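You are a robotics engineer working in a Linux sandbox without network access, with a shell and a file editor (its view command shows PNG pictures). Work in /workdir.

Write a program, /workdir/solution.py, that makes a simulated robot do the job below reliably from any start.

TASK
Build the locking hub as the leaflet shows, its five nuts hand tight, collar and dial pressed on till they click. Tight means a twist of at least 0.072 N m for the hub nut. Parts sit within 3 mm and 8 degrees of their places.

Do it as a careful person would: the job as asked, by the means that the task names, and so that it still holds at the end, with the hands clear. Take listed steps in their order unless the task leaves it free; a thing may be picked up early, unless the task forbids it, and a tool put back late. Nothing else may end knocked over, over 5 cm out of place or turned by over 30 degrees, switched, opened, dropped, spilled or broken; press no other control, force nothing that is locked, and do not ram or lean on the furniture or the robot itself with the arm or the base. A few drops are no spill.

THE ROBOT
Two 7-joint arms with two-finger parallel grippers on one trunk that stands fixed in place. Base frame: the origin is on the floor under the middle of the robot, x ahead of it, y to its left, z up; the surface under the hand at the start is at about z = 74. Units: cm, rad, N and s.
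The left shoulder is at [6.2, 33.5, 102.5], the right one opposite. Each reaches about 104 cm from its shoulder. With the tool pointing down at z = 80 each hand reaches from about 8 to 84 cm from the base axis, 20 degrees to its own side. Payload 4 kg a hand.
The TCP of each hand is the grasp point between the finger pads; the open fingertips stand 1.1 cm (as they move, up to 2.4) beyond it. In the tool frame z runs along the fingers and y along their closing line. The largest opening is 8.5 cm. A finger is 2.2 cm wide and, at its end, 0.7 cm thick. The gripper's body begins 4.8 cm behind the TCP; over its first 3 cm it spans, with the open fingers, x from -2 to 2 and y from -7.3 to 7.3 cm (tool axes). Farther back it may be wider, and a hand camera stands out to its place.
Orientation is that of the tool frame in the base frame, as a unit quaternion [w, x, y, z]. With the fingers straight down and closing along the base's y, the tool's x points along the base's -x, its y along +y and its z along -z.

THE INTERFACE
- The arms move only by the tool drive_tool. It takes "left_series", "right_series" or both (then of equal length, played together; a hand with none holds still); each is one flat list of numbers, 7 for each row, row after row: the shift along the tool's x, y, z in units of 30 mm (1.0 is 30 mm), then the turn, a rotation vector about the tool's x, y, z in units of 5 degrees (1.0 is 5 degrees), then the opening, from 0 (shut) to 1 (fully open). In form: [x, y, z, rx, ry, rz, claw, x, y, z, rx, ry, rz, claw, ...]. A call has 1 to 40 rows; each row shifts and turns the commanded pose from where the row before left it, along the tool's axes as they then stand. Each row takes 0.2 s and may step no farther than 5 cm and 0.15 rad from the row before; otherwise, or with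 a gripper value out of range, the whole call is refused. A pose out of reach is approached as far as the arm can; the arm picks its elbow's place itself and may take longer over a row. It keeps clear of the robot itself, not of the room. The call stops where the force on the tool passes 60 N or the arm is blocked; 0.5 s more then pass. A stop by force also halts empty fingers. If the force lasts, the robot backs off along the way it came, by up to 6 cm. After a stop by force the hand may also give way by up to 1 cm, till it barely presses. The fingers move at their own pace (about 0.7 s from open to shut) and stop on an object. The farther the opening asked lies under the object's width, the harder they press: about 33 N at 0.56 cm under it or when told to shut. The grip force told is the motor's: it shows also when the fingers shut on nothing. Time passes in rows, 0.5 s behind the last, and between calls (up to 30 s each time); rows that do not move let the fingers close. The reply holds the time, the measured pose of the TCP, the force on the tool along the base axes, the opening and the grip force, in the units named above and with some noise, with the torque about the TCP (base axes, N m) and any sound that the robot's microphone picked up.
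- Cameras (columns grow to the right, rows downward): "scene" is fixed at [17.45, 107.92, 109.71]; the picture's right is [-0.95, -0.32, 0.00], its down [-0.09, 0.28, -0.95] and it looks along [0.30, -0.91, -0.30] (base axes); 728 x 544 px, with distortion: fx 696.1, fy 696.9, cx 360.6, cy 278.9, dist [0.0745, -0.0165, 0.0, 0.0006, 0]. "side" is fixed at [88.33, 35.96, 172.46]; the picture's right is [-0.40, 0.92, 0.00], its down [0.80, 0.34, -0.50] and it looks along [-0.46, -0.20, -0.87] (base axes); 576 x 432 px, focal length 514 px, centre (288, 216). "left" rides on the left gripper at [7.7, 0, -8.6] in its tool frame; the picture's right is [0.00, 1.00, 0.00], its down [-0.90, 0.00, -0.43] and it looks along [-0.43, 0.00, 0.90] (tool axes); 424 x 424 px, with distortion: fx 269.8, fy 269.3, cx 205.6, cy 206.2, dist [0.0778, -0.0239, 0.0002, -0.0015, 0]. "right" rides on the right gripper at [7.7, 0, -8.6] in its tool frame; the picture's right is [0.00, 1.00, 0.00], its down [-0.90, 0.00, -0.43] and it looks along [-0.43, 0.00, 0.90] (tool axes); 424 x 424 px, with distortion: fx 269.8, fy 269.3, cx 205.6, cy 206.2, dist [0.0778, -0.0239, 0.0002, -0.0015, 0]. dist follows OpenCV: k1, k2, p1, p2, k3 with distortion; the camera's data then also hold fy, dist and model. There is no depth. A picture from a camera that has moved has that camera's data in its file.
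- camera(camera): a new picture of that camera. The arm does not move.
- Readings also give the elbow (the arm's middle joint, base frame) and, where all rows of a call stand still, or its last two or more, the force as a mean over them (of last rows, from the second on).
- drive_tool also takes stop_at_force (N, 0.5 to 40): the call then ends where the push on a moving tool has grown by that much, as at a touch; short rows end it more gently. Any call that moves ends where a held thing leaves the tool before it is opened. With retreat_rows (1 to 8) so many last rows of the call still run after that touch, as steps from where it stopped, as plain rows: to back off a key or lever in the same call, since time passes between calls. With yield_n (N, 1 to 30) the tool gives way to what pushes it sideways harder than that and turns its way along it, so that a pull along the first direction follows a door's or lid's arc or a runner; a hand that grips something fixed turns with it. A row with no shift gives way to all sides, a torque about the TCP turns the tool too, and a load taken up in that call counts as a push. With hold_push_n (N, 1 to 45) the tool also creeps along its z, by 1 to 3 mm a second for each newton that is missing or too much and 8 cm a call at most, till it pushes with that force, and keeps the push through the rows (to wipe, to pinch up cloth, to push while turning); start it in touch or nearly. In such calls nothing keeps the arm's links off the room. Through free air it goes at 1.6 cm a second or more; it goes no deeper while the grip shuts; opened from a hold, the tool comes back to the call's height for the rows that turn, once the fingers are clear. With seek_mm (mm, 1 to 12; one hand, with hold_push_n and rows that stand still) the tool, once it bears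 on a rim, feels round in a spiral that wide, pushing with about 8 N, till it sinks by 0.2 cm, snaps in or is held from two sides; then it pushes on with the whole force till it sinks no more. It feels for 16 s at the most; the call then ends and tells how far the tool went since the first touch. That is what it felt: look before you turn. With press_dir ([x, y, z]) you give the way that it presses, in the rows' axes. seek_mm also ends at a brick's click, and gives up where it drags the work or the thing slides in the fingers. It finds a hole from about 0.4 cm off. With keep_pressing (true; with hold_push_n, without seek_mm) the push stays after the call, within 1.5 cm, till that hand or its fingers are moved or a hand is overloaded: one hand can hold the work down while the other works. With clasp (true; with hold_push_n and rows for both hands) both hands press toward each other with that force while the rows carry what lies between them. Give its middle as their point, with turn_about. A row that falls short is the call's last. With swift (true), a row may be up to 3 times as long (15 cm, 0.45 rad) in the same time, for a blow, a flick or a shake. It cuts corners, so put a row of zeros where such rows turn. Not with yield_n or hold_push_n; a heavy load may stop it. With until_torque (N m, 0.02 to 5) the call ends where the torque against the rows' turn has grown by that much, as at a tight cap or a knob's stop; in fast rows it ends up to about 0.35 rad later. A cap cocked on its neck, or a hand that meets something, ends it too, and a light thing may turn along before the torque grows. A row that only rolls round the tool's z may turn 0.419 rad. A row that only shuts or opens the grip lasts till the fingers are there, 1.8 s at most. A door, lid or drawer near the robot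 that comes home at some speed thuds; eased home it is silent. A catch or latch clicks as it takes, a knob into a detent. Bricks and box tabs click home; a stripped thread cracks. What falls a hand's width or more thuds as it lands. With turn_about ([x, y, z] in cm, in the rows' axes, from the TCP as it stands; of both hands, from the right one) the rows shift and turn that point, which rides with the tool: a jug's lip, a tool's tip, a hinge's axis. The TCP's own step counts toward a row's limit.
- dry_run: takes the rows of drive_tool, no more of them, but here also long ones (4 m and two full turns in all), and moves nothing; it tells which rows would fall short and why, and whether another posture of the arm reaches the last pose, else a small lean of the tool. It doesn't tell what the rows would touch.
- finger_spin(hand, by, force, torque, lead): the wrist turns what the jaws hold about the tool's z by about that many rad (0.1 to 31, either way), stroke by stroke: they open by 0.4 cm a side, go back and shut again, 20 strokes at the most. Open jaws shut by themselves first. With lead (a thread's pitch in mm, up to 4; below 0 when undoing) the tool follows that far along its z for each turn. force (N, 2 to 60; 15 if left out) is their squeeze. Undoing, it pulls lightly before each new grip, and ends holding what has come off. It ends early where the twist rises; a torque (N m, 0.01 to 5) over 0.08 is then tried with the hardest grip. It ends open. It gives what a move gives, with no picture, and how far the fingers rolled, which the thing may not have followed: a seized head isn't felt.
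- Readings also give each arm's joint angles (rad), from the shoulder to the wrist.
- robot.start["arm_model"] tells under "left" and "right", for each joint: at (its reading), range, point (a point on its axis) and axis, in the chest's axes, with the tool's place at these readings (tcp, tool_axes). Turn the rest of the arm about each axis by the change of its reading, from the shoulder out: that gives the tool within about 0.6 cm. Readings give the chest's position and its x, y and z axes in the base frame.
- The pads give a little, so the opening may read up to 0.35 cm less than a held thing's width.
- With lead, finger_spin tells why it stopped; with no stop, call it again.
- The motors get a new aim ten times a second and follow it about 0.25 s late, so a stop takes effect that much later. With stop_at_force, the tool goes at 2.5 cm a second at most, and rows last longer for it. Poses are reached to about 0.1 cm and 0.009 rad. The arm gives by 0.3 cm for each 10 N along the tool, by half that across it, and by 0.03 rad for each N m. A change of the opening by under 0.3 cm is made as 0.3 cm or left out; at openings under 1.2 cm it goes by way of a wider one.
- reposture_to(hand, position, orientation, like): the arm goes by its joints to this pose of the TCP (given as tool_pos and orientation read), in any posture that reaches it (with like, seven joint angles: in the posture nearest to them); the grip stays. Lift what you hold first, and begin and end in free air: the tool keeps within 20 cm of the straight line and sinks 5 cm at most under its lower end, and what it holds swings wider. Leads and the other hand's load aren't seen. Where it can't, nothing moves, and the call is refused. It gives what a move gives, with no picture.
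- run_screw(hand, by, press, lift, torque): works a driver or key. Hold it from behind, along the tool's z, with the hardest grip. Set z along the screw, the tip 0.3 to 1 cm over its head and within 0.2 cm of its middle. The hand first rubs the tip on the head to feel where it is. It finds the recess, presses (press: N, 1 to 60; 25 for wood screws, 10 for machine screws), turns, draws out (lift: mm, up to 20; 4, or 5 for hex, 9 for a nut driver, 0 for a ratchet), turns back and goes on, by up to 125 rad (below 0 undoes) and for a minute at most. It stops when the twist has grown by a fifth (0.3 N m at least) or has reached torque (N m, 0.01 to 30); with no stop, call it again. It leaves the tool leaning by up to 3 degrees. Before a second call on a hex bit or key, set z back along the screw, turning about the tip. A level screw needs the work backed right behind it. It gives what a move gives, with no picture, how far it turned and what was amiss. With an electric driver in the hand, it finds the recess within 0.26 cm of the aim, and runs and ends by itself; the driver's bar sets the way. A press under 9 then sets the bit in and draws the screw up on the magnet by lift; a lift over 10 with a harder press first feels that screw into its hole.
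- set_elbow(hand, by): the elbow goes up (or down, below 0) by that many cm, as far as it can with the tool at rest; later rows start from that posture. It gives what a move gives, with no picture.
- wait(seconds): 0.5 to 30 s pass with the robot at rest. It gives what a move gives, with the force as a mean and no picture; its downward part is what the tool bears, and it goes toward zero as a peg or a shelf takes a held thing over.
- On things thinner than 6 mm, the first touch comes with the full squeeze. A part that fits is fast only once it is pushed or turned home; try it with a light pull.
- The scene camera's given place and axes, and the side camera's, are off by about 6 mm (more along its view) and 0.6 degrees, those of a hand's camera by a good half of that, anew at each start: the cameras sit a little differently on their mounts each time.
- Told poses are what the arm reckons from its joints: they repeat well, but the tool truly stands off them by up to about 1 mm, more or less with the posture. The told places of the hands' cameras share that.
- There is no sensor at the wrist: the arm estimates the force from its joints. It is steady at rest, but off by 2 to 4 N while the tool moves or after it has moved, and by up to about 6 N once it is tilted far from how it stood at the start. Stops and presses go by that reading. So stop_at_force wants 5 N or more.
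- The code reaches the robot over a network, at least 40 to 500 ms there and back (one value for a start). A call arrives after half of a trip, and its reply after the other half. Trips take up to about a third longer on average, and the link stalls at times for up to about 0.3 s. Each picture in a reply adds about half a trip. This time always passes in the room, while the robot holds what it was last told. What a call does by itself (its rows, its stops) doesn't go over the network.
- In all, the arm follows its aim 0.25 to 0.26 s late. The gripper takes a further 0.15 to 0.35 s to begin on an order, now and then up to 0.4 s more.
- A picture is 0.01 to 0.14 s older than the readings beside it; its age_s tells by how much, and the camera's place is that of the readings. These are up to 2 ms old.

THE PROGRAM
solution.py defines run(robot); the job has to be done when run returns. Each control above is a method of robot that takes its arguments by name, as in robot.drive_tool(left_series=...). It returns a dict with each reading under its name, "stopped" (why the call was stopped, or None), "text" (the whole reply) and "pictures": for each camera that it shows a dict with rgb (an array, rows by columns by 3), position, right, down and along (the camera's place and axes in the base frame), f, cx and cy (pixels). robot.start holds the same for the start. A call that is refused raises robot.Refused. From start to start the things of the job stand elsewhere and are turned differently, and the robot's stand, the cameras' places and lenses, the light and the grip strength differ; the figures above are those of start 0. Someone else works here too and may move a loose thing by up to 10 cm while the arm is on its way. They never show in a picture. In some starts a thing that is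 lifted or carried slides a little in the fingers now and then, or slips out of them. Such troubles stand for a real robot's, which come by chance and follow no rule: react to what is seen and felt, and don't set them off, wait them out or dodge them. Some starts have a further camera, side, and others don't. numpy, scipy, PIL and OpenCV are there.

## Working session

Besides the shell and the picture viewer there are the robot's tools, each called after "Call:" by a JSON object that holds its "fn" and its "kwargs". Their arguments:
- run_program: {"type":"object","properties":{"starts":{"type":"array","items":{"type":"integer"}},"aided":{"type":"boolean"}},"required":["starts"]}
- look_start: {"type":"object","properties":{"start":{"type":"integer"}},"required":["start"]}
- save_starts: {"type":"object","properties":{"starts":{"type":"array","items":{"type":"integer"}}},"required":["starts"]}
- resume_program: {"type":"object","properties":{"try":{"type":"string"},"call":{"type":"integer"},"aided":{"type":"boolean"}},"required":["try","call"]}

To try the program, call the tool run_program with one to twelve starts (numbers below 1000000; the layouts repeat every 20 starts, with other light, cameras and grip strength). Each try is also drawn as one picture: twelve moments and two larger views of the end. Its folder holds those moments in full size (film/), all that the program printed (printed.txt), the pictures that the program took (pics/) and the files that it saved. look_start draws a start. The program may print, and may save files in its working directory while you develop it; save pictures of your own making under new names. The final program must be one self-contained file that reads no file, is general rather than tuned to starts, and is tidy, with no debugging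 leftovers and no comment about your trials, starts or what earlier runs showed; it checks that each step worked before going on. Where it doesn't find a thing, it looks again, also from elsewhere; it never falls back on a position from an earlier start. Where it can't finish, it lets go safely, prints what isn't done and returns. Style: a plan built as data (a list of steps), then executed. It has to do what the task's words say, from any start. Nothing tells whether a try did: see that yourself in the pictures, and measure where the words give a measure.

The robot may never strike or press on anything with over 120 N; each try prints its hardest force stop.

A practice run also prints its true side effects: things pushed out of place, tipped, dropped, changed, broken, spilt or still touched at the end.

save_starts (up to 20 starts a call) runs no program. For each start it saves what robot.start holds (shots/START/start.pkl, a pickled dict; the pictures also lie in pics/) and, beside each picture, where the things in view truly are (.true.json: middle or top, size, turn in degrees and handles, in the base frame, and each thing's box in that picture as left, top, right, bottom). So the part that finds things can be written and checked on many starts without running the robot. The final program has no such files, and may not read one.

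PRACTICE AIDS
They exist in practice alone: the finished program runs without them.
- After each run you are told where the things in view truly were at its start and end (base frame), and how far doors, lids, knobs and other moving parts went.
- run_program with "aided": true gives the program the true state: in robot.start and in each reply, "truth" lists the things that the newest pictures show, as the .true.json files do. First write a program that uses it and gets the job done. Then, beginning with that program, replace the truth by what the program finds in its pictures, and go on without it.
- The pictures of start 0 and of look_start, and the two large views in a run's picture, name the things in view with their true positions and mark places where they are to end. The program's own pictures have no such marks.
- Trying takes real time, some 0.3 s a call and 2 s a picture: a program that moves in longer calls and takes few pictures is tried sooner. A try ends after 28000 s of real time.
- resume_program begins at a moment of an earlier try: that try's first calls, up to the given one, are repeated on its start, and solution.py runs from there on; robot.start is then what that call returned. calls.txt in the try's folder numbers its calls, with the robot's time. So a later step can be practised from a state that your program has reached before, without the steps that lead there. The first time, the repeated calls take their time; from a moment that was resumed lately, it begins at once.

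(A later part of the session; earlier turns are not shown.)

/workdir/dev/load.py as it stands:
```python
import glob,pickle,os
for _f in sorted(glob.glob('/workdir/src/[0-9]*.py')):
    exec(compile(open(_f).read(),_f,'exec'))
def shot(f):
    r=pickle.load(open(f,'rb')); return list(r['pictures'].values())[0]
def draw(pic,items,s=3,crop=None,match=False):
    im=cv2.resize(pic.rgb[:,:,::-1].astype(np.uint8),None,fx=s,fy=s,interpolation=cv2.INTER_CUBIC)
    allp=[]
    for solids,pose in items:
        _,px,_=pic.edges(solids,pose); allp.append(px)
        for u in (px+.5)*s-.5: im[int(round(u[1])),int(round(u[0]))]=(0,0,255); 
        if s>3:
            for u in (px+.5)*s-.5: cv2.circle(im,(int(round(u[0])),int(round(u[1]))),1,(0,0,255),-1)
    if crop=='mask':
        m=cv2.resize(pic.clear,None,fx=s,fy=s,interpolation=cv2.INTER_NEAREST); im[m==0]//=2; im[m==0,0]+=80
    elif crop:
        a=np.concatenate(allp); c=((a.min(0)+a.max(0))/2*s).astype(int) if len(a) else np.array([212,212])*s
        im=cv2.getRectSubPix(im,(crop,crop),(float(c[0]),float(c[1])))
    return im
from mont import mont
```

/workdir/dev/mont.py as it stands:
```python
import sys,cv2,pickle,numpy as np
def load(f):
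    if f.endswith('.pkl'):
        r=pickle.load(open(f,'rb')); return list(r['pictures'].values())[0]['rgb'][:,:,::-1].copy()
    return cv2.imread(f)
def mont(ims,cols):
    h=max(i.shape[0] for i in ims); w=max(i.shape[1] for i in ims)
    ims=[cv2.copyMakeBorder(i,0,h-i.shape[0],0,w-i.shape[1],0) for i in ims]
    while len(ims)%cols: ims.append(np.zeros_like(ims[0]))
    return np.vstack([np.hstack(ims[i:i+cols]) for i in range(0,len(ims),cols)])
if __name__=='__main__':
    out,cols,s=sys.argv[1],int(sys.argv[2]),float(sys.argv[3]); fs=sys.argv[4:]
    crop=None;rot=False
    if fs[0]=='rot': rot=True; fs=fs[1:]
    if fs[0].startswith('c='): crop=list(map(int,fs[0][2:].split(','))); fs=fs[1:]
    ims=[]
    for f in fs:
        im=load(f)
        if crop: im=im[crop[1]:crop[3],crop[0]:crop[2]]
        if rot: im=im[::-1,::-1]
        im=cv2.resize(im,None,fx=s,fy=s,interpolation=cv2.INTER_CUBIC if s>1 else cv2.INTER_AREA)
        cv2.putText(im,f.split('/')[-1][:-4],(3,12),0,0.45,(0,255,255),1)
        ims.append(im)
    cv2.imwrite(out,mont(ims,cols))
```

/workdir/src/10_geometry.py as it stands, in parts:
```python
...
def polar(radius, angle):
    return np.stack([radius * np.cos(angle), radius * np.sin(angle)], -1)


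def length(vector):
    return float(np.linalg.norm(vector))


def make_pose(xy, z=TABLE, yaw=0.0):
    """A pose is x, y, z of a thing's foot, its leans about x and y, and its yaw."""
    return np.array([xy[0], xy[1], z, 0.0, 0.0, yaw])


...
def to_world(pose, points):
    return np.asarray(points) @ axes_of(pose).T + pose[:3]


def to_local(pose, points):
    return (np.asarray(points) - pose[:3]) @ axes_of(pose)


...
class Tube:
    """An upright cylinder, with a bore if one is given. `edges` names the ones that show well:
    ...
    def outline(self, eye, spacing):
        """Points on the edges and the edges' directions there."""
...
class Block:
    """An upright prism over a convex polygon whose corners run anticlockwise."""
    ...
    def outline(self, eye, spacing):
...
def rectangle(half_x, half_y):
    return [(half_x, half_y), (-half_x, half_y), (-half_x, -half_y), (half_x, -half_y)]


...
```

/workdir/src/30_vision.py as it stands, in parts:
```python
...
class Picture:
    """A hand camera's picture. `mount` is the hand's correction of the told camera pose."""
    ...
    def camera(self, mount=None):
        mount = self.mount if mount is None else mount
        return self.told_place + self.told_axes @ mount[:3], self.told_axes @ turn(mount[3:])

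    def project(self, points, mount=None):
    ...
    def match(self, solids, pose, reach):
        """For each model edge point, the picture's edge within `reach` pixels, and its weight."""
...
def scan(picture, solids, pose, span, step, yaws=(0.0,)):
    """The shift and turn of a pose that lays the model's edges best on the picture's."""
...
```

View /workdir/dev/a.png

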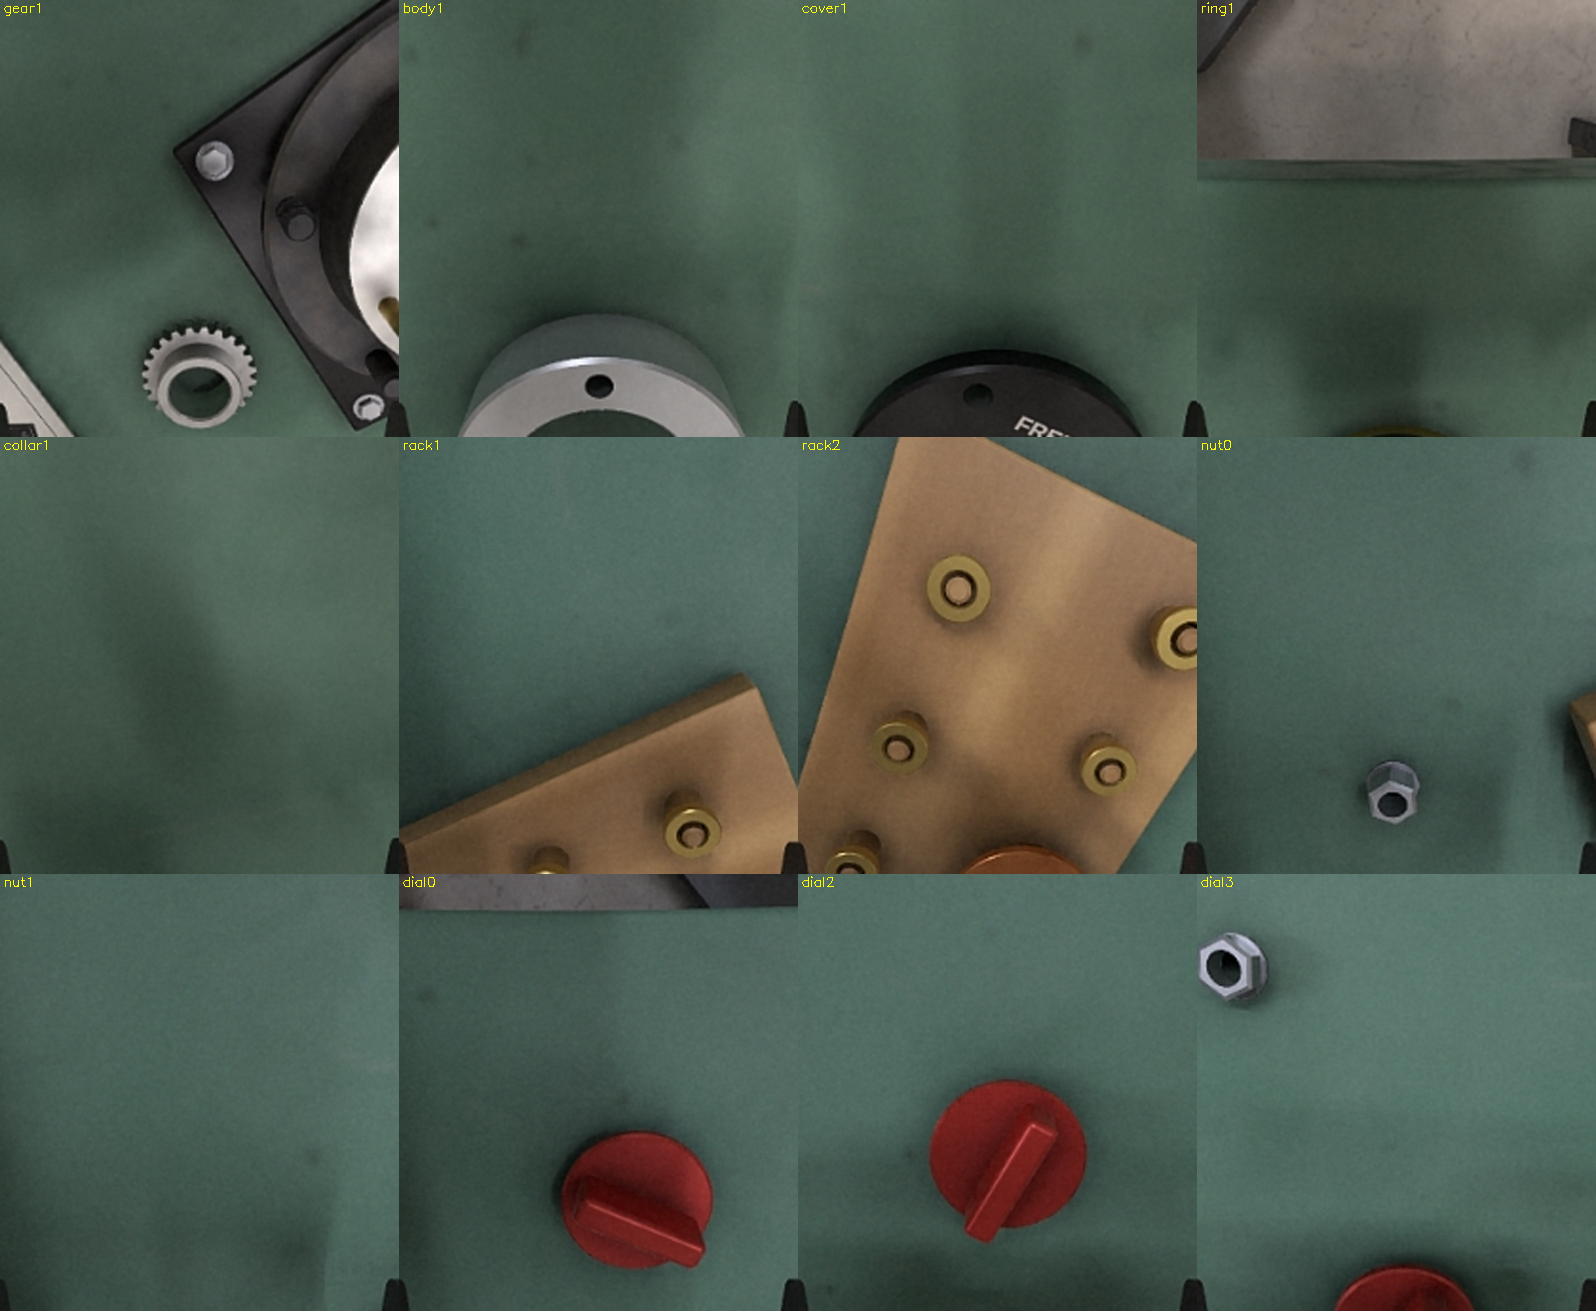

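```bash
cd /workdir/dev; cat > dims.py <<'E'
from load import *
import copy
from scipy.optimize import least_squares
def quatR(q): return Rotation.from_quat([q[1],q[2],q[3],q[0]]).as_matrix()
def getpic(f,h,mount,variant=0):
    r=pickle.load(open(f,'rb')); sh=dict(r['pictures'][h]); rd=r['reading']
    if variant:
        R=np.stack([sh['right'],sh['down'],sh['along']],1)@CAMERA_AXES.T if variant==1 else quatR(rd[h+'_orientation'])
        sh['position']=np.array(rd[h+'_tool_pos'])+R@CAMERA_PLACE; sh['right'],sh['down'],sh['along']=(R@CAMERA_AXES).T
    return Picture(sh,mount,rd[h+'_finger_gap'])
def fitdims(model,D,sets,freed,pose_spread,mount_spread,iters=4,reach=1.5,verbose=True):
    """sets: list of [pics,pose]. Dimension Jacobians by re-projecting matched edges on perturbed models."""
    for it in range(iters):
        H=np.zeros((len(freed),)*2); g=np.zeros(len(freed)); rms=[]
        for st in sets:
            pics,pose=st[:2]
            pose,share=fit(pics,model(D),pose,pose_spread,mount_spread,reaches=(reach,reach)); st[1]=pose
            Js=[];rs=[];ws=[]
            for p in pics:
                pts,found,nr,w=p.match(model(D),pose,reach)
                if len(pts)==0: continue
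                x0=np.r_[pose,p.mount]
                f=lambda x,P=pts:((p.project(to_world(x[:6],P),x[6:])-found)*nr).sum(1)
                r=f(x0); sp=np.r_[pose_spread,np.zeros(6) if mount_spread is None else mount_spread]; fr=np.flatnonzero(sp)
                J=[(f(x0+1e-4*np.eye(12)[k])-r)/1e-4 for k in fr]
                eye=to_local(pose,p.camera()[0]); spc=2*length(eye)/p.focal[0]
                allp=lambda D:np.concatenate([a for s in model(D) for a,_ in s.outline(eye,spc)])
                A=allp(D)
                from scipy.spatial import cKDTree
                idx=cKDTree(A).query(pts)[1]
                for n in freed:
                    for e in (1e-5,-1e-5):
                        B=allp({**D,n:D[n]+e})
                        if len(B)==len(A): break
                    J.append((f(x0,B[idx])-r)/e)
                Js.append(np.stack(J,1));rs.append(r);ws.append(w/(1+(r/0.45)**2))
            J=np.vstack(Js);r=np.concatenate(rs);w=np.concatenate(ws)*0.3
            N=J.T@(J*w[:,None]);b=J.T@(w*r);k=len(fr);N[:k,:k]+=np.diag(sp[fr]**-2.)
            S=np.linalg.solve(N[:k,:k],N[:k,k:]); H+=N[k:,k:]-N[k:,:k]@S; g+=b[k:]
            rms.append((round(share,2),round(float(np.sqrt((w*r*r).sum()/w.sum())),3)))
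        d=-np.linalg.solve(H+np.eye(len(g))*25,g)
        for n,v in zip(freed,d): D[n]+=1.5*v
    if verbose: print({k:round(float(v),3) for k,v in D.items()},rms)
    return D
def hubmodel(D):
    S=[Block(rectangle(D['ph'],D['ph']),0,D['pz'],'t'),Tube(D['dr'],D['pz'],D['dz'],edges='t'),Tube(D['fr'],D['dz'],D['fz'],edges='t'),Tube(D['hr'],D['fz'],D['hz'],edges='t')]
    for k in range(5):
        a=k*2*np.pi/5
        S+=[Tube(D['sr'],D['fz'],D['sz']-0.15,at=polar(D['sc'],a),edges='bs'),Tube(D['tr'],D['sz']-0.15,D['sz'],at=polar(D['sc'],a),edges='t'),Tube(D['wr'],D['dz'],D['wz'],at=polar(D['wc'],a+np.pi),edges='t')]
    for c in rectangle(D['bc'],D['bc']): S.append(Tube(D['br'],D['pz'],D['bz'],at=c,edges='t'))
    return S
if __name__=='__main__':
  import sys,time
  D=dict(ph=8.45,pz=0.9,dr=7.8,dz=2.0,fr=5.4,fz=5.0,hr=1.35,hz=9.3,sr=0.37,sc=4.36,sz=11.35,tr=0.27,wr=0.5,wz=4.5,wc=6.9,bc=7.25,br=0.75,bz=1.0)
  variant=int(sys.argv[1]); sets=[]
  MS=[.4,.4,.4,.007,.007,.007]
  for s in (0,20,40):
    for h in('left','right'):
        m=np.zeros(6); pics=[getpic(f'../runs/006_start{s}/{h}hub{k}.pkl',h,m,variant) for k in range(9)]
        t=time.time()
        # initial mount from per-picture fits
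        P=[]
        for p in pics:
            q,sc=scan(p,hubmodel(D),make_pose((47.5,11)),1.2,0.12); q,sh=fit([p],hubmodel(D),q,[1,1,1,0,0,.1]); P.append(q)
        A=np.vstack([np.c_[np.eye(3),-p.told_axes] for p in pics]+[np.array([[0,0,1,0,0,0]])*100]); b=np.r_[np.concatenate([q[:3] for q in P]),7400]
        x=np.linalg.lstsq(A,b,rcond=None)[0]; m[:3]=x[3:]
        pose,sh=fit(pics,hubmodel(D),make_pose(x[:2]),[1,1,0,0,0,.1],MS)
        print(s,h,np.round(x,2),np.round(pose,3),np.round(m,4),round(sh,2),round(time.time()-t,1))
        sets.append([pics,pose])
  D=fitdims(hubmodel,D,sets,list(D),[1,1,0.1,0,0,.1],MS,iters=8)
  for pics,pose in sets:
    print(np.round(pose,3),np.round(pics[0].mount,4),'per-pic sd',np.round(np.std([fit([p],hubmodel(D),pose,[1,1,1,0,0,.1],reaches=(1.5,1.5))[0] for p in pics],0)[[0,1,2,5]],3))
  pickle.dump((D,[(p,s[0].mount) for s,p in sets]),open(f'hubfit{variant}.pkl','wb'))
  cv2.imwrite('a.png',mont([draw(sets[i][0][k],[(hubmodel(D),sets[i][1])],3.5,900) for i,k in((0,1),(3,8))],2))
E
python3 dims.py 1; python3 dims.py 0
```

```text
0 left [ 4.75e+01  1.11e+01  7.40e+01 -5.80e-01 -3.00e-02 -1.40e-01] [47.528 11.098 74.     0.     0.     0.   ] [-0.641  -0.015  -0.223   0.      0.0022 -0.0008] 0.68 0.8
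0 right [47.48 11.05 74.    0.4  -0.12 -0.11] [ 4.7497e+01  1.1064e+01  7.4000e+01  0.0000e+00  0.0000e+00 -2.0000e-03] [ 0.3435 -0.221  -0.2677 -0.0049  0.0027  0.0033] 0.63 0.8
20 left [47.56 11.12 74.    0.14  0.22  0.29] [ 4.7564e+01  1.1116e+01  7.4000e+01  0.0000e+00  0.0000e+00 -2.0000e-03] [ 0.1043  0.1121  0.1975 -0.0056  0.0008  0.0093] 0.65 0.9
20 right [ 4.746e+01  1.113e+01  7.400e+01  1.100e-01 -5.000e-02  1.300e-01] [4.7471e+01 1.1149e+01 7.4000e+01 0.0000e+00 0.0000e+00 3.0000e-03] [ 0.0907 -0.023   0.1732  0.0026  0.0013 -0.0004] 0.63 0.9
40 left [ 4.740e+01  1.113e+01  7.400e+01  6.100e-01 -4.000e-02 -7.400e-01] [ 4.7439e+01  1.1112e+01  7.4000e+01  0.0000e+00  0.0000e+00 -9.0000e-03] [ 0.6247  0.0231 -0.8615  0.0013 -0.0017  0.0068] 0.6 0.8
40 right [ 4.744e+01  1.105e+01  7.400e+01 -2.000e-02  7.000e-02  1.700e-01] [ 4.7436e+01  1.1039e+01  7.4000e+01  0.0000e+00  0.0000e+00 -2.0000e-03] [ 0.0375  0.0108  0.1555 -0.0025 -0.0035  0.0097] 0.59 0.8
{'ph': 8.353, 'pz': 6.074, 'dr': 7.715, 'dz': 7.338, 'fr': 5.333, 'fz': 10.65, 'hr': 1.331, 'hz': 14.378, 'sr': 0.349, 'sc': 4.359, 'sz': 16.336, 'tr': 0.278, 'wr': 0.498, 'wz': 9.695, 'wc': 6.851, 'bc': 7.12, 'br': 0.764, 'bz': 6.393} [(0.16, 0.52), (0.15, 0.51), (0.16, 0.552), (0.16, 0.494), (0.16, 0.516), (0.16, 0.532)]
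[4.7529e+01 1.1074e+01 7.3978e+01 0.0000e+00 0.0000e+00 2.0000e-03] [-0.541  -0.2074 -0.1289 -0.0046 -0.0013 -0.0041] per-pic sd [0.024 0.025 0.057 0.003]
[ 4.7508e+01  1.1040e+01  7.3994e+01  0.0000e+00  0.0000e+00 -1.0000e-03] [ 3.684e-01 -3.260e-01 -1.375e-01 -6.000e-03  1.100e-03  2.000e-04] per-pic sd [0.034 0.025 0.054 0.006]
[4.7566e+01 1.1121e+01 7.4099e+01 0.0000e+00 0.0000e+00 2.0000e-03] [ 0.0784  0.0852  0.1296 -0.0044  0.0014  0.0019] per-pic sd [0.022 0.017 0.076 0.006]
[4.7481e+01 1.1184e+01 7.4114e+01 0.0000e+00 0.0000e+00 2.0000e-03] [ 0.1695 -0.1383  0.0865 -0.0005 -0.0025 -0.0006] per-pic sd [0.024 0.031 0.065 0.003]
[ 4.7440e+01  1.1056e+01  7.3769e+01  0.0000e+00  0.0000e+00 -1.0000e-03] [ 5.819e-01 -2.654e-01 -5.111e-01 -2.900e-03  3.000e-04  9.000e-04] per-pic sd [0.031 0.029 0.054 0.005]
[4.7453e+01 1.1030e+01 7.4076e+01 0.0000e+00 0.0000e+00 5.0000e-03] [-0.0297 -0.0468  0.0409 -0.0026 -0.      0.0002] per-pic sd [0.032 0.025 0.068 0.006]
0 left [ 4.754e+01  1.105e+01  7.400e+01 -5.800e-01 -4.000e-02 -1.500e-01] [4.7563e+01 1.1044e+01 7.4000e+01 0.0000e+00 0.0000e+00 2.0000e-03] [-6.492e-01 -1.860e-02 -2.123e-01  1.000e-04  2.700e-03 -2.300e-03] 0.67 0.8
0 right [ 4.744e+01  1.109e+01  7.400e+01  4.200e-01 -1.900e-01 -2.000e-02] [4.7442e+01 1.1093e+01 7.4000e+01 0.0000e+00 0.0000e+00 4.0000e-03] [ 0.2912 -0.2861 -0.1039 -0.0041  0.0056 -0.0016] 0.62 0.8
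20 left [47.59 11.18 74.    0.11  0.2   0.29] [4.7583e+01 1.1174e+01 7.4000e+01 0.0000e+00 0.0000e+00 2.0000e-03] [ 0.0191  0.0442  0.182  -0.0081  0.0035  0.0054] 0.65 0.9
20 right [47.49 11.1  74.    0.11 -0.12  0.25] [4.7486e+01 1.1087e+01 7.4000e+01 0.0000e+00 0.0000e+00 5.0000e-03] [ 0.052  -0.0832  0.2729  0.0025  0.0026 -0.0026] 0.64 0.8
40 left [ 4.736e+01  1.106e+01  7.400e+01  6.100e-01 -6.000e-02 -7.200e-01] [ 4.7383e+01  1.1070e+01  7.4000e+01  0.0000e+00  0.0000e+00 -1.0000e-03] [ 5.612e-01  3.180e-02 -9.065e-01  1.600e-03  1.300e-03 -4.000e-04] 0.61 0.9
40 right [ 4.739e+01  1.112e+01  7.400e+01 -3.000e-02 -1.000e-02  3.200e-01] [4.7390e+01 1.1127e+01 7.4000e+01 0.0000e+00 0.0000e+00 9.0000e-03] [-6.360e-02 -1.551e-01  3.186e-01 -4.700e-03  1.300e-03  1.000e-04] 0.61 0.8
{'ph': 8.825, 'pz': 16.297, 'dr': 8.181, 'dz': 17.635, 'fr': 5.644, 'fz': 21.051, 'hr': 1.314, 'hz': 25.006, 'sr': 0.389, 'sc': 4.608, 'sz': 27.187, 'tr': 0.272, 'wr': 0.51, 'wz': 20.213, 'wc': 7.233, 'bc': 7.56, 'br': 0.826, 'bz': 16.472} [(0.09, 0.5), (0.09, 0.54), (0.09, 0.535), (0.09, 0.542), (0.09, 0.577), (0.08, 0.561)]
[ 4.7545e+01  1.1015e+01  7.3999e+01  0.0000e+00  0.0000e+00 -3.0000e-03] [-6.040e-01  1.151e-01  1.700e-01  9.500e-03  7.000e-04  3.000e-04] per-pic sd [0.036 0.042 0.047 0.009]
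[ 4.7399e+01  1.1093e+01  7.4079e+01  0.0000e+00  0.0000e+00 -2.0000e-03] [ 3.579e-01 -7.280e-02  2.071e-01  6.600e-03  3.000e-04 -1.000e-04] per-pic sd [0.047 0.024 0.048 0.006]
[47.598 11.17  74.111  0.     0.     0.   ] [ 0.0174  0.2605  0.4272  0.0032 -0.0017 -0.0007] per-pic sd [0.045 0.014 0.026 0.008]
[ 4.7471e+01  1.1064e+01  7.4201e+01  0.0000e+00  0.0000e+00 -5.0000e-03] [ 9.380e-02  8.920e-02  4.745e-01  7.000e-03 -1.000e-04 -8.000e-04] per-pic sd [0.032 0.027 0.022 0.008]
[4.7383e+01 1.1050e+01 7.3784e+01 0.0000e+00 0.0000e+00 1.0000e-03] [ 0.5408 -0.0466 -0.2756  0.0036  0.0012 -0.0019] per-pic sd [0.026 0.02  0.048 0.008]
[4.7411e+01 1.1117e+01 7.4200e+01 0.0000e+00 0.0000e+00 1.7000e-02] [-5.250e-02  1.094e-01  4.704e-01  3.300e-03 -1.000e-04 -1.000e-03] per-pic sd [0.035 0.033 0.039 0.008]
```

View /workdir/dev/a.png

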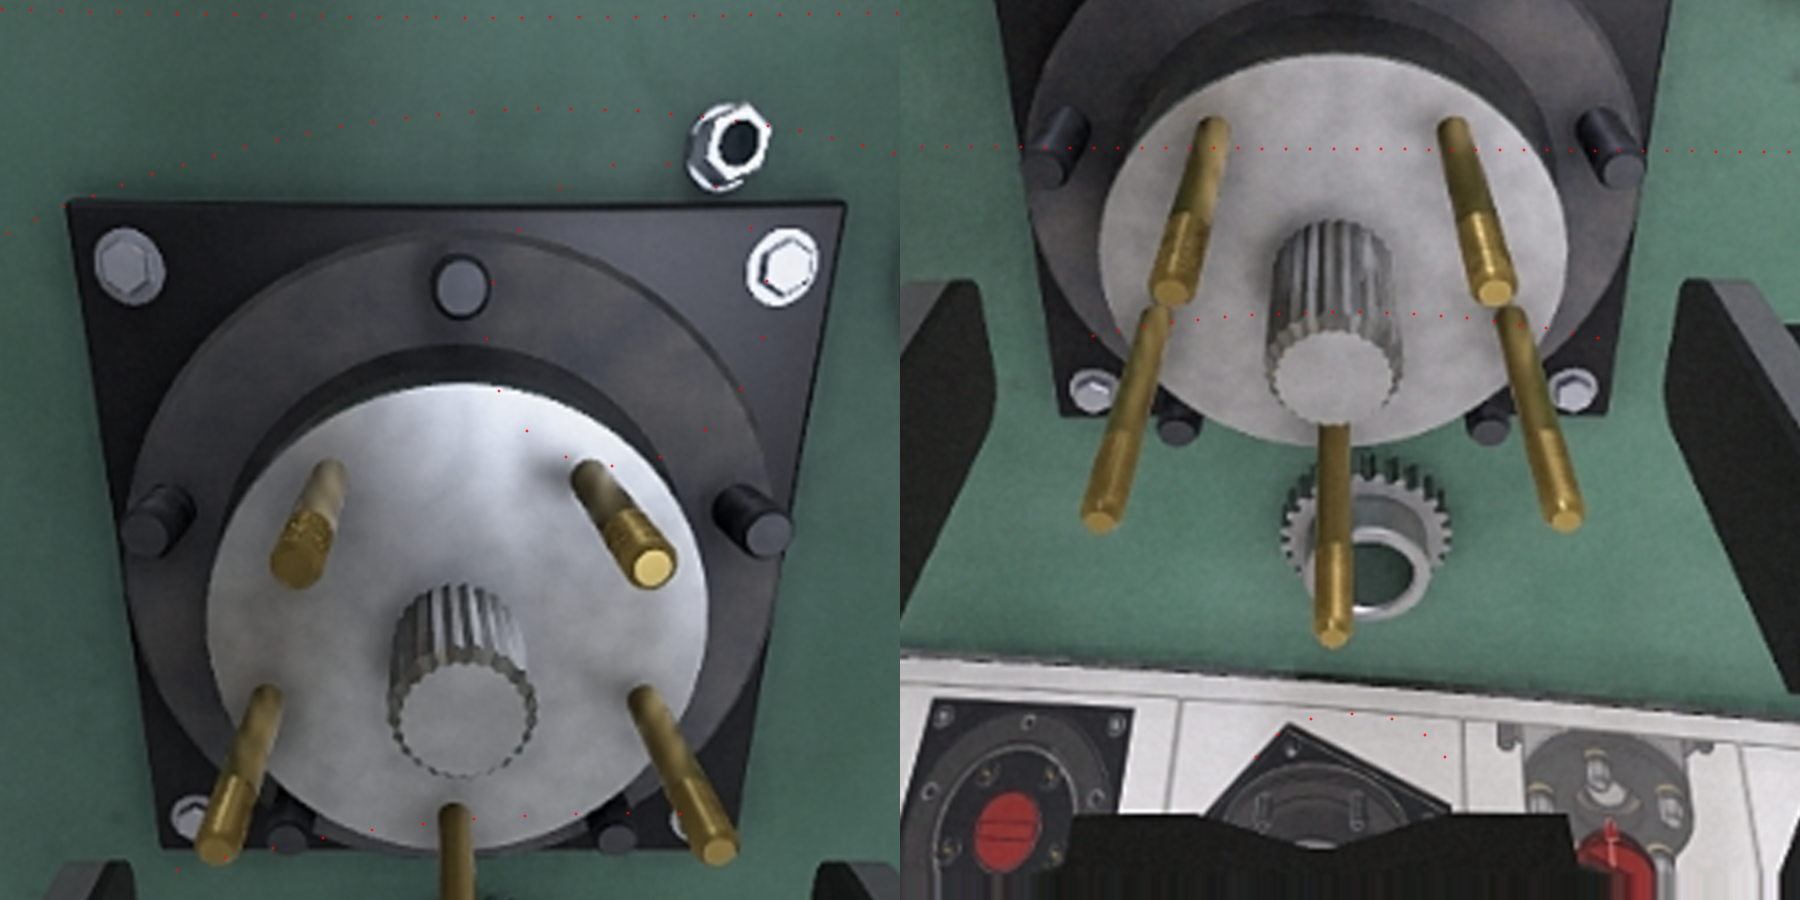

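```bash
cd /workdir/dev; sed -i 's/D=fitdims(hubmodel,D,sets,list(D),\[1,1,0.1,0,0,.1\],MS,iters=8)/D=fitdims(hubmodel,D,sets,[k for k in D if k!="fz"],[1,1,0,0,0,.1],MS,iters=8)/; s/D\[n\]+=1.5\*v/D[n]+=v/; s/^        print(s,h,np.round(x,2).*$/        pass/' dims.py; sed -i '1a np.set_printoptions(suppress=True,linewidth=160,precision=4)' dims.py; python3 dims.py 1; python3 dims.py 0
```

```text
{'ph': 8.539, 'pz': 0.41, 'dr': 7.846, 'dz': 2.034, 'fr': 5.423, 'fz': 5.0, 'hr': 1.243, 'hz': 8.922, 'sr': 0.37, 'sc': 4.423, 'sz': 10.888, 'tr': 0.271, 'wr': 0.46, 'wz': 4.205, 'wc': 7.019, 'bc': 7.233, 'br': 0.793, 'bz': 0.727} [(0.91, 0.275), (0.85, 0.304), (0.89, 0.298), (0.86, 0.316), (0.82, 0.351), (0.83, 0.337)]
[47.522 11.093 74.     0.     0.     0.   ] [-0.6421 -0.1109 -0.1201  0.0005  0.0023 -0.001 ] per-pic sd [0.014 0.011 0.015 0.   ]
[47.494 11.05  74.     0.     0.    -0.003] [ 0.3682 -0.2716 -0.1301 -0.0024  0.0016  0.0048] per-pic sd [0.017 0.009 0.019 0.001]
[47.562 11.106 74.     0.     0.    -0.003] [ 0.1219 -0.0293  0.3087 -0.0066  0.0001  0.0105] per-pic sd [0.013 0.023 0.013 0.   ]
[47.473 11.142 74.     0.     0.     0.002] [ 0.117  -0.0979  0.2427  0.0029 -0.0001  0.0005] per-pic sd [0.018 0.019 0.024 0.001]
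[47.434 11.114 74.     0.     0.    -0.011] [ 0.6687 -0.0439 -0.7888  0.0021 -0.0036  0.0101] per-pic sd [0.027 0.017 0.035 0.001]
[47.441 11.031 74.     0.     0.    -0.003] [ 0.0622 -0.0828  0.2936 -0.0012 -0.0045  0.0113] per-pic sd [0.016 0.008 0.032 0.001]
{'ph': 8.531, 'pz': 0.424, 'dr': 7.839, 'dz': 2.04, 'fr': 5.421, 'fz': 5.0, 'hr': 1.237, 'hz': 8.906, 'sr': 0.37, 'sc': 4.42, 'sz': 10.881, 'tr': 0.272, 'wr': 0.46, 'wz': 4.207, 'wc': 7.016, 'bc': 7.228, 'br': 0.793, 'bz': 0.732} [(0.91, 0.277), (0.86, 0.299), (0.89, 0.282), (0.88, 0.307), (0.84, 0.337), (0.83, 0.326)]
[47.564 11.037 74.     0.     0.     0.001] [-0.6471 -0.1369 -0.0872  0.0003  0.0024 -0.0015] per-pic sd [0.009 0.008 0.02  0.   ]
[47.437 11.083 74.     0.     0.     0.002] [ 0.3129 -0.3388  0.0274 -0.002   0.0046 -0.0001] per-pic sd [0.017 0.011 0.03  0.001]
[47.582 11.169 74.     0.     0.     0.002] [ 0.0258 -0.0899  0.323  -0.0084  0.0032  0.0059] per-pic sd [0.012 0.008 0.017 0.   ]
[47.489 11.083 74.     0.     0.     0.006] [ 0.0593 -0.1515  0.3714  0.0033  0.0024 -0.0031] per-pic sd [0.019 0.015 0.025 0.001]
[47.378 11.063 74.     0.     0.    -0.002] [ 0.5894 -0.0651 -0.8038  0.0018  0.0002  0.0011] per-pic sd [0.02  0.017 0.028 0.001]
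[47.388 11.115 74.     0.     0.     0.008] [-0.0496 -0.2083  0.4762 -0.0021  0.0007  0.0009] per-pic sd [0.018 0.011 0.03  0.001]
```

View /workdir/dev/a.png

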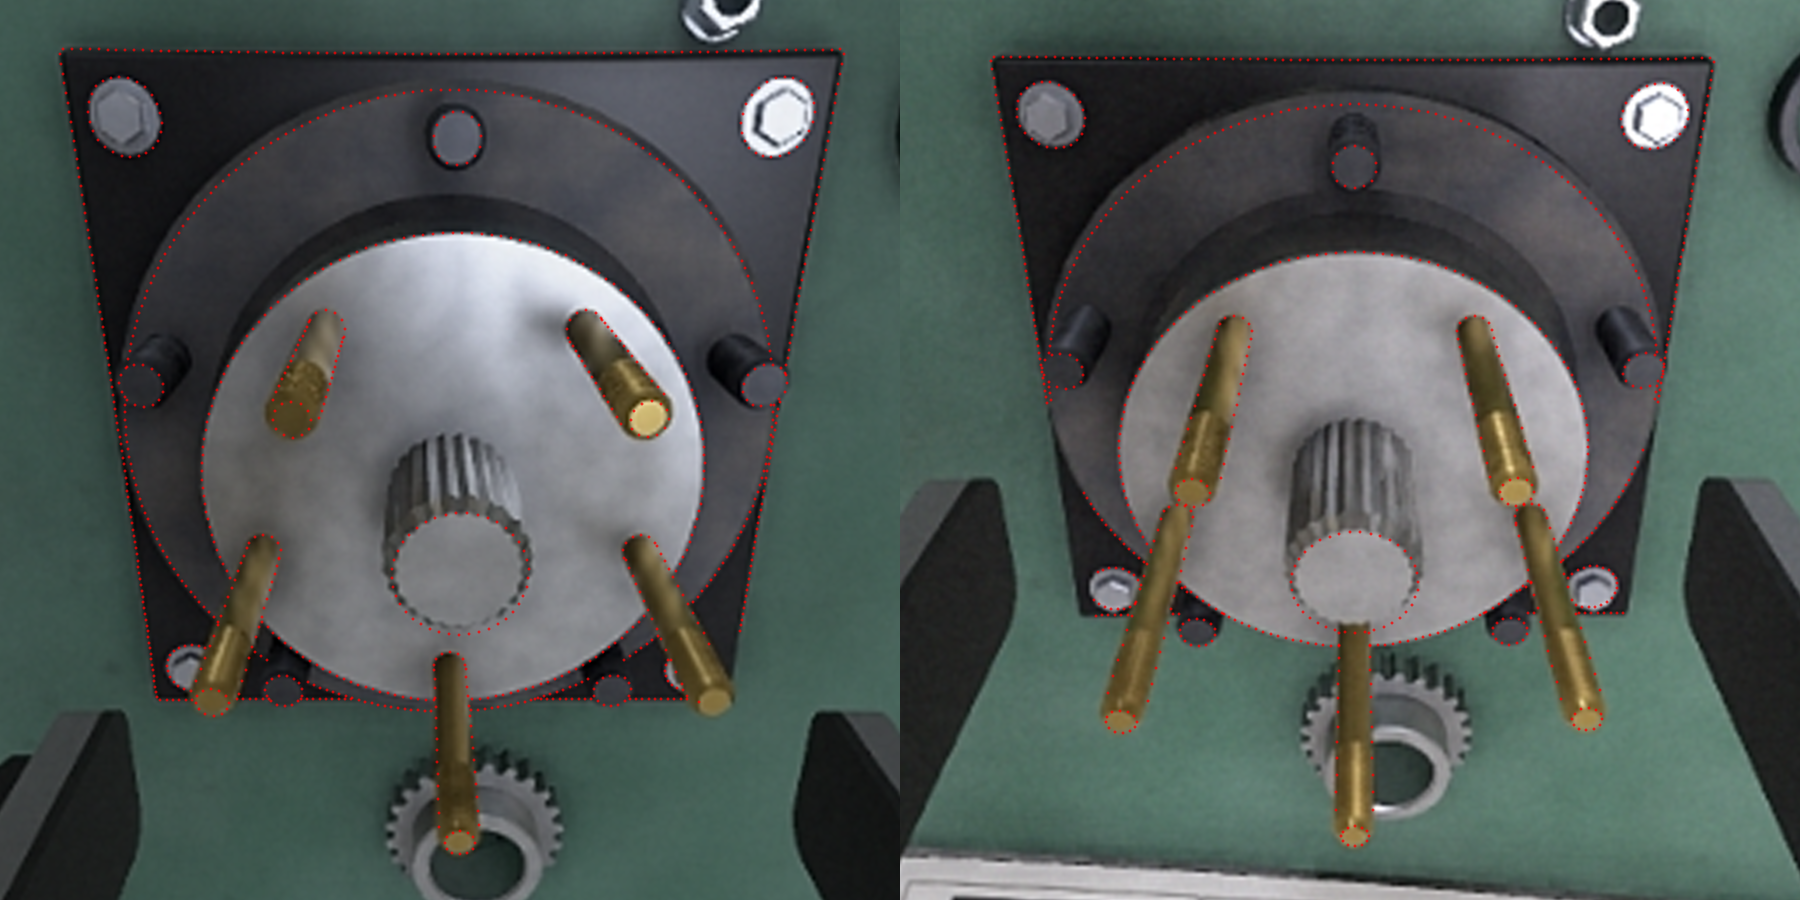

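```bash
cd /workdir/dev; cat > dims2.py <<'E'
from dims import *
D0,fits=pickle.load(open('hubfit1.pkl','rb'))
M={(s,h):fits[i*2+j][1] for i,s in enumerate((0,20,40)) for j,h in enumerate(('left','right'))}
five=lambda r:[polar(r,k*2*np.pi/5) for k in range(5)]
hexa=lambda af:polar(af/np.sqrt(3),np.arange(6)*np.pi/3)
spec=dict(
 gear=('left',(60.9,12.1),0,2,dict(tr=2.65,tz=1.0,r=1.95,b=1.48,h=2.4),['r','b'],lambda D:[Tube(D['tr'],0,D['tz'],edges=''),Tube(D['r'],D['tz'],D['h'],D['b'],edges='tib')],0),
 body=('left',(55.7,35.8),np.radians(180),4,dict(r=5.4,b=3.45,h=3.4,c=4.4,hr=0.45),['r','b','c','hr'],lambda D:[Tube(D['r'],0,D['h'],D['b'],edges='tib')]+[Tube(D['hr'],D['h'],D['h'],at=a,edges='t') for a in five(D['c'])],.1),
 cover=('left',(39.7,52.8),np.radians(25+18),4,dict(r=5.4,b=2.2,h=1.2,c=4.4,hr=0.45),['r','b','c','hr'],lambda D:[Tube(D['r'],0,D['h'],D['b'],edges='tibj')]+[Tube(D['hr'],D['h'],D['h'],at=a,edges='t') for a in five(D['c'])],.1),
 ring=('left',(34.4,37.8),0,4,dict(r=3.2,b=2.05,h=1.4),['r','b'],lambda D:[Tube(D['r'],0,D['h'],D['b'],edges='tibj')],0),
 collar=('left',(40.3,23.1),0,2,dict(r=1.9,b=1.45,h=0.8),['r','b'],lambda D:[Tube(D['r'],0,D['h'],D['b'],edges='tibj')],0),
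 nut=('right',(51.8,-29.3),0,4,dict(r=0.8,fz=0.2,af=1.3,b=0.42,h=1.3),['r','fz','af','b','h'],lambda D:[Tube(D['r'],0,D['fz'],edges='b'),Block(hexa(D['af']),D['fz'],D['h'],'ts'),Tube(D['b'],D['h'],D['h'],edges='t')],.2),
 dial=('right',(32,-27.5),0,5,dict(r=2.45,z0=0.6,z1=1.1,l=2.2,w=0.5,h=3.0),['r','z1','l','w','h'],lambda D:[Tube(D['r'],D['z0'],D['z1'],edges='t'),Block(rectangle(D['l'],D['w']),D['z1'],D['h'],'ts')],.2))
ims=[]
for n,(h,xy,yaw,k,D,fr,model,ys) in spec.items():
    sets=[]
    for s in (0,20,40):
        pics=[getpic(f'../runs/006_start{s}/{n}{i}.pkl',h,M[s,h],1) for i in range(k)]
        yaws=dict(nut=np.arange(0,1.04,.13),dial=np.arange(0,3.14,.1),cover=np.arange(0,1.25,.05)).get(n,(0.,))
        q,sc=scan(pics[0],model(D),make_pose(xy,74,yaw),1.2 if n=='dial' else .4,0.08,yaws)
        q,sh=fit(pics,model(D),q,[1,1,0.2 if n not in('dial','nut') else 0,0,0,ys]); sets.append([pics,q])
    print(n); D=fitdims(model,D,sets,fr,[1,1,0.2 if n not in('dial','nut') else 0,0,0,ys],None,iters=10,reach=2)
    print([np.round(q[[0,1,2,5]],2) for _,q in sets])
    ims.append(draw(sets[1][0][0],[(model(D),sets[1][1])],3.2 if n in('body','cover') else 5,560))
    if n in('dial','nut'): ims.append(draw(sets[1][0][3],[(model(D),sets[1][1])],5,560))
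cv2.imwrite('a.png',mont(ims,3))
E
python3 dims2.py; python3 -c "
import pickle
print(pickle.load(open('../runs/006_start0/nut0.pkl','rb'))['taken'])"
```

```text
gear
{'tr': 2.65, 'tz': 1.0, 'r': 1.944, 'b': 1.447, 'h': 2.4} [(0.93, 0.326), (0.89, 0.347), (0.88, 0.335)]
[array([60.84, 12.06, 74.06,  0.  ]), array([60.94, 12.19, 73.85,  0.  ]), array([60.78, 12.12, 73.97,  0.  ])]
body
{'r': 5.392, 'b': 3.402, 'h': 3.4, 'c': 4.429, 'hr': 0.42} [(0.82, 0.419), (0.76, 0.443), (0.66, 0.484)]
[array([55.7 , 35.88, 73.81,  3.15]), array([55.78, 35.91, 73.82,  3.15]), array([55.65, 35.87, 73.76,  3.14])]
cover
{'r': 5.369, 'b': 2.223, 'h': 1.2, 'c': 4.432, 'hr': 0.447} [(0.67, 0.486), (0.69, 0.501), (0.6, 0.562)]
[array([39.6 , 52.78, 73.83,  0.75]), array([39.63, 52.86, 73.81,  0.75]), array([39.55, 52.77, 73.75,  0.74])]
ring
{'r': 3.19, 'b': 2.068, 'h': 1.4} [(0.71, 0.446), (0.66, 0.464), (0.63, 0.511)]
[array([34.36, 37.87, 73.79,  0.  ]), array([34.43, 37.9 , 73.78,  0.  ]), array([34.29, 37.86, 73.78,  0.  ])]
collar
{'r': 1.877, 'b': 1.5, 'h': 0.8} [(0.77, 0.414), (0.77, 0.409), (0.59, 0.526)]
[array([40.21, 23.19, 73.92,  0.  ]), array([40.34, 23.19, 73.85,  0.  ]), array([40.15, 23.19, 73.86,  0.  ])]
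nut
{'r': 0.813, 'fz': 0.2, 'af': 1.294, 'b': 0.392, 'h': 1.082} [(0.75, 0.425), (0.86, 0.395), (0.86, 0.383)]
[array([ 51.78, -29.31,  74.  ,   0.13]), array([ 51.77, -29.25,  74.  ,   0.13]), array([ 51.76, -29.37,  74.  ,   0.11])]
dial
{'r': 2.567, 'z0': 0.6, 'z1': 0.79, 'l': 2.057, 'w': 0.447, 'h': 2.848} [(0.83, 0.362), (0.72, 0.438), (0.76, 0.432)]
[array([ 32.22, -26.62,  74.  ,   1.13]), array([ 32.22, -26.58,  74.  ,   1.14]), array([ 32.19, -26.65,  74.  ,   1.13])]
```

View /workdir/dev/a.png

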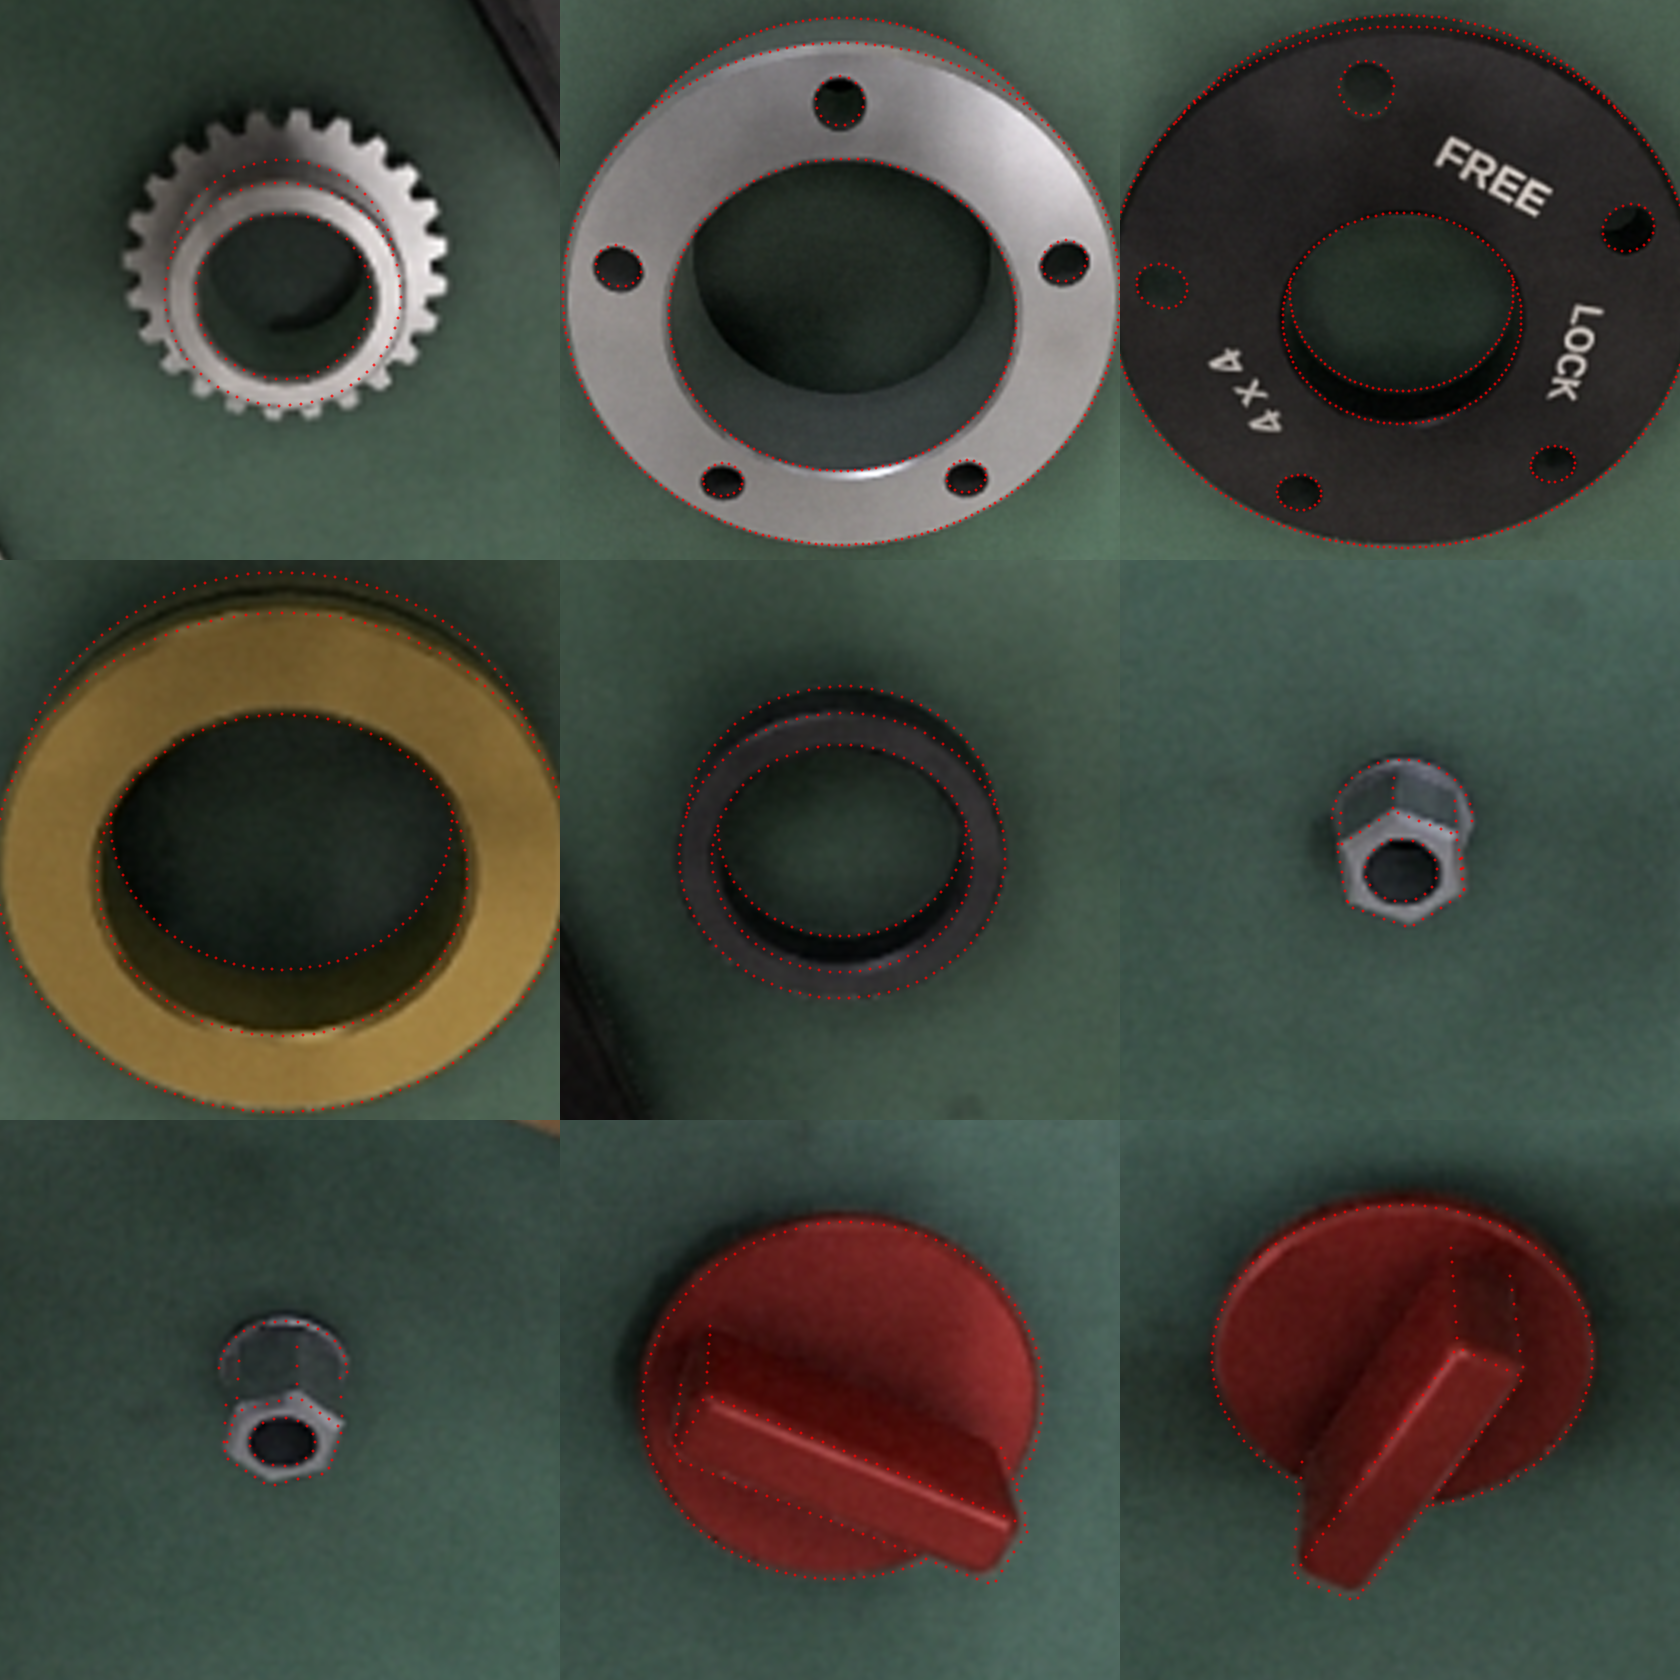

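```bash
cd /workdir/dev; cat > t3.py <<'E'
from load import *
np.set_printoptions(suppress=True,linewidth=160,precision=3)
ims=[]
for s in (21,22,23,24,25,26,27,28,29,31,34,39):
    k=5 if s%2 else 3
    P=Picture(shot(f'../runs/005_start{s}/s{k}.pkl'),np.zeros(6),8.5)
    L=np.log(cv2.GaussianBlur(P.rgb,(0,0),1.0)+12)
    g=L[...,1]-L[...,0]; b=L[...,1]-L[...,2]
    sel=(g>0.12)&(b>0.0)&(P.clear>0)
    m=np.median(g[sel]),np.median(b[sel]); print(s,np.array(m),np.percentile(g[sel],[2,10,90]),np.median(P.rgb[sel],0))
    green=(g*m[0]+b*m[1])/(m[0]**2+m[1]**2)
    v=np.clip(1-green,0,1)
    if s in (21,22,23,26,29,34): ims+=[P.rgb[:300,:,::-1].astype(np.uint8),cv2.cvtColor((v[:300]*255).astype(np.uint8),8)]
cv2.imwrite('a.png',mont(ims,4))
E
python3 t3.py
```

```text
21 [0.265 0.069] [0.184 0.236 0.287] [ 82. 111. 103.]
22 [0.211 0.123] [0.149 0.187 0.23 ] [78. 99. 86.]
23 [0.224 0.126] [0.153 0.195 0.25 ] [ 89. 115.  99.]
24 [0.285 0.08 ] [0.183 0.255 0.305] [ 81. 111. 102.]
25 [0.261 0.137] [0.166 0.238 0.284] [117. 156. 134.]
26 [0.269 0.11 ] [0.182 0.236 0.291] [ 83. 114. 101.]
27 [0.309 0.065] [0.215 0.28  0.33 ] [66. 94. 87.]
28 [0.195 0.163] [0.155 0.173 0.216] [ 98. 122. 102.]
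29 [0.24  0.163] [0.163 0.209 0.265] [75. 99. 82.]
31 [0.235 0.11 ] [0.167 0.209 0.258] [ 80. 105.  92.]
34 [0.253 0.102] [0.176 0.226 0.273] [65. 87. 77.]
39 [0.132 0.18 ] [0.12  0.122 0.147] [ 87. 101.  83.]
```

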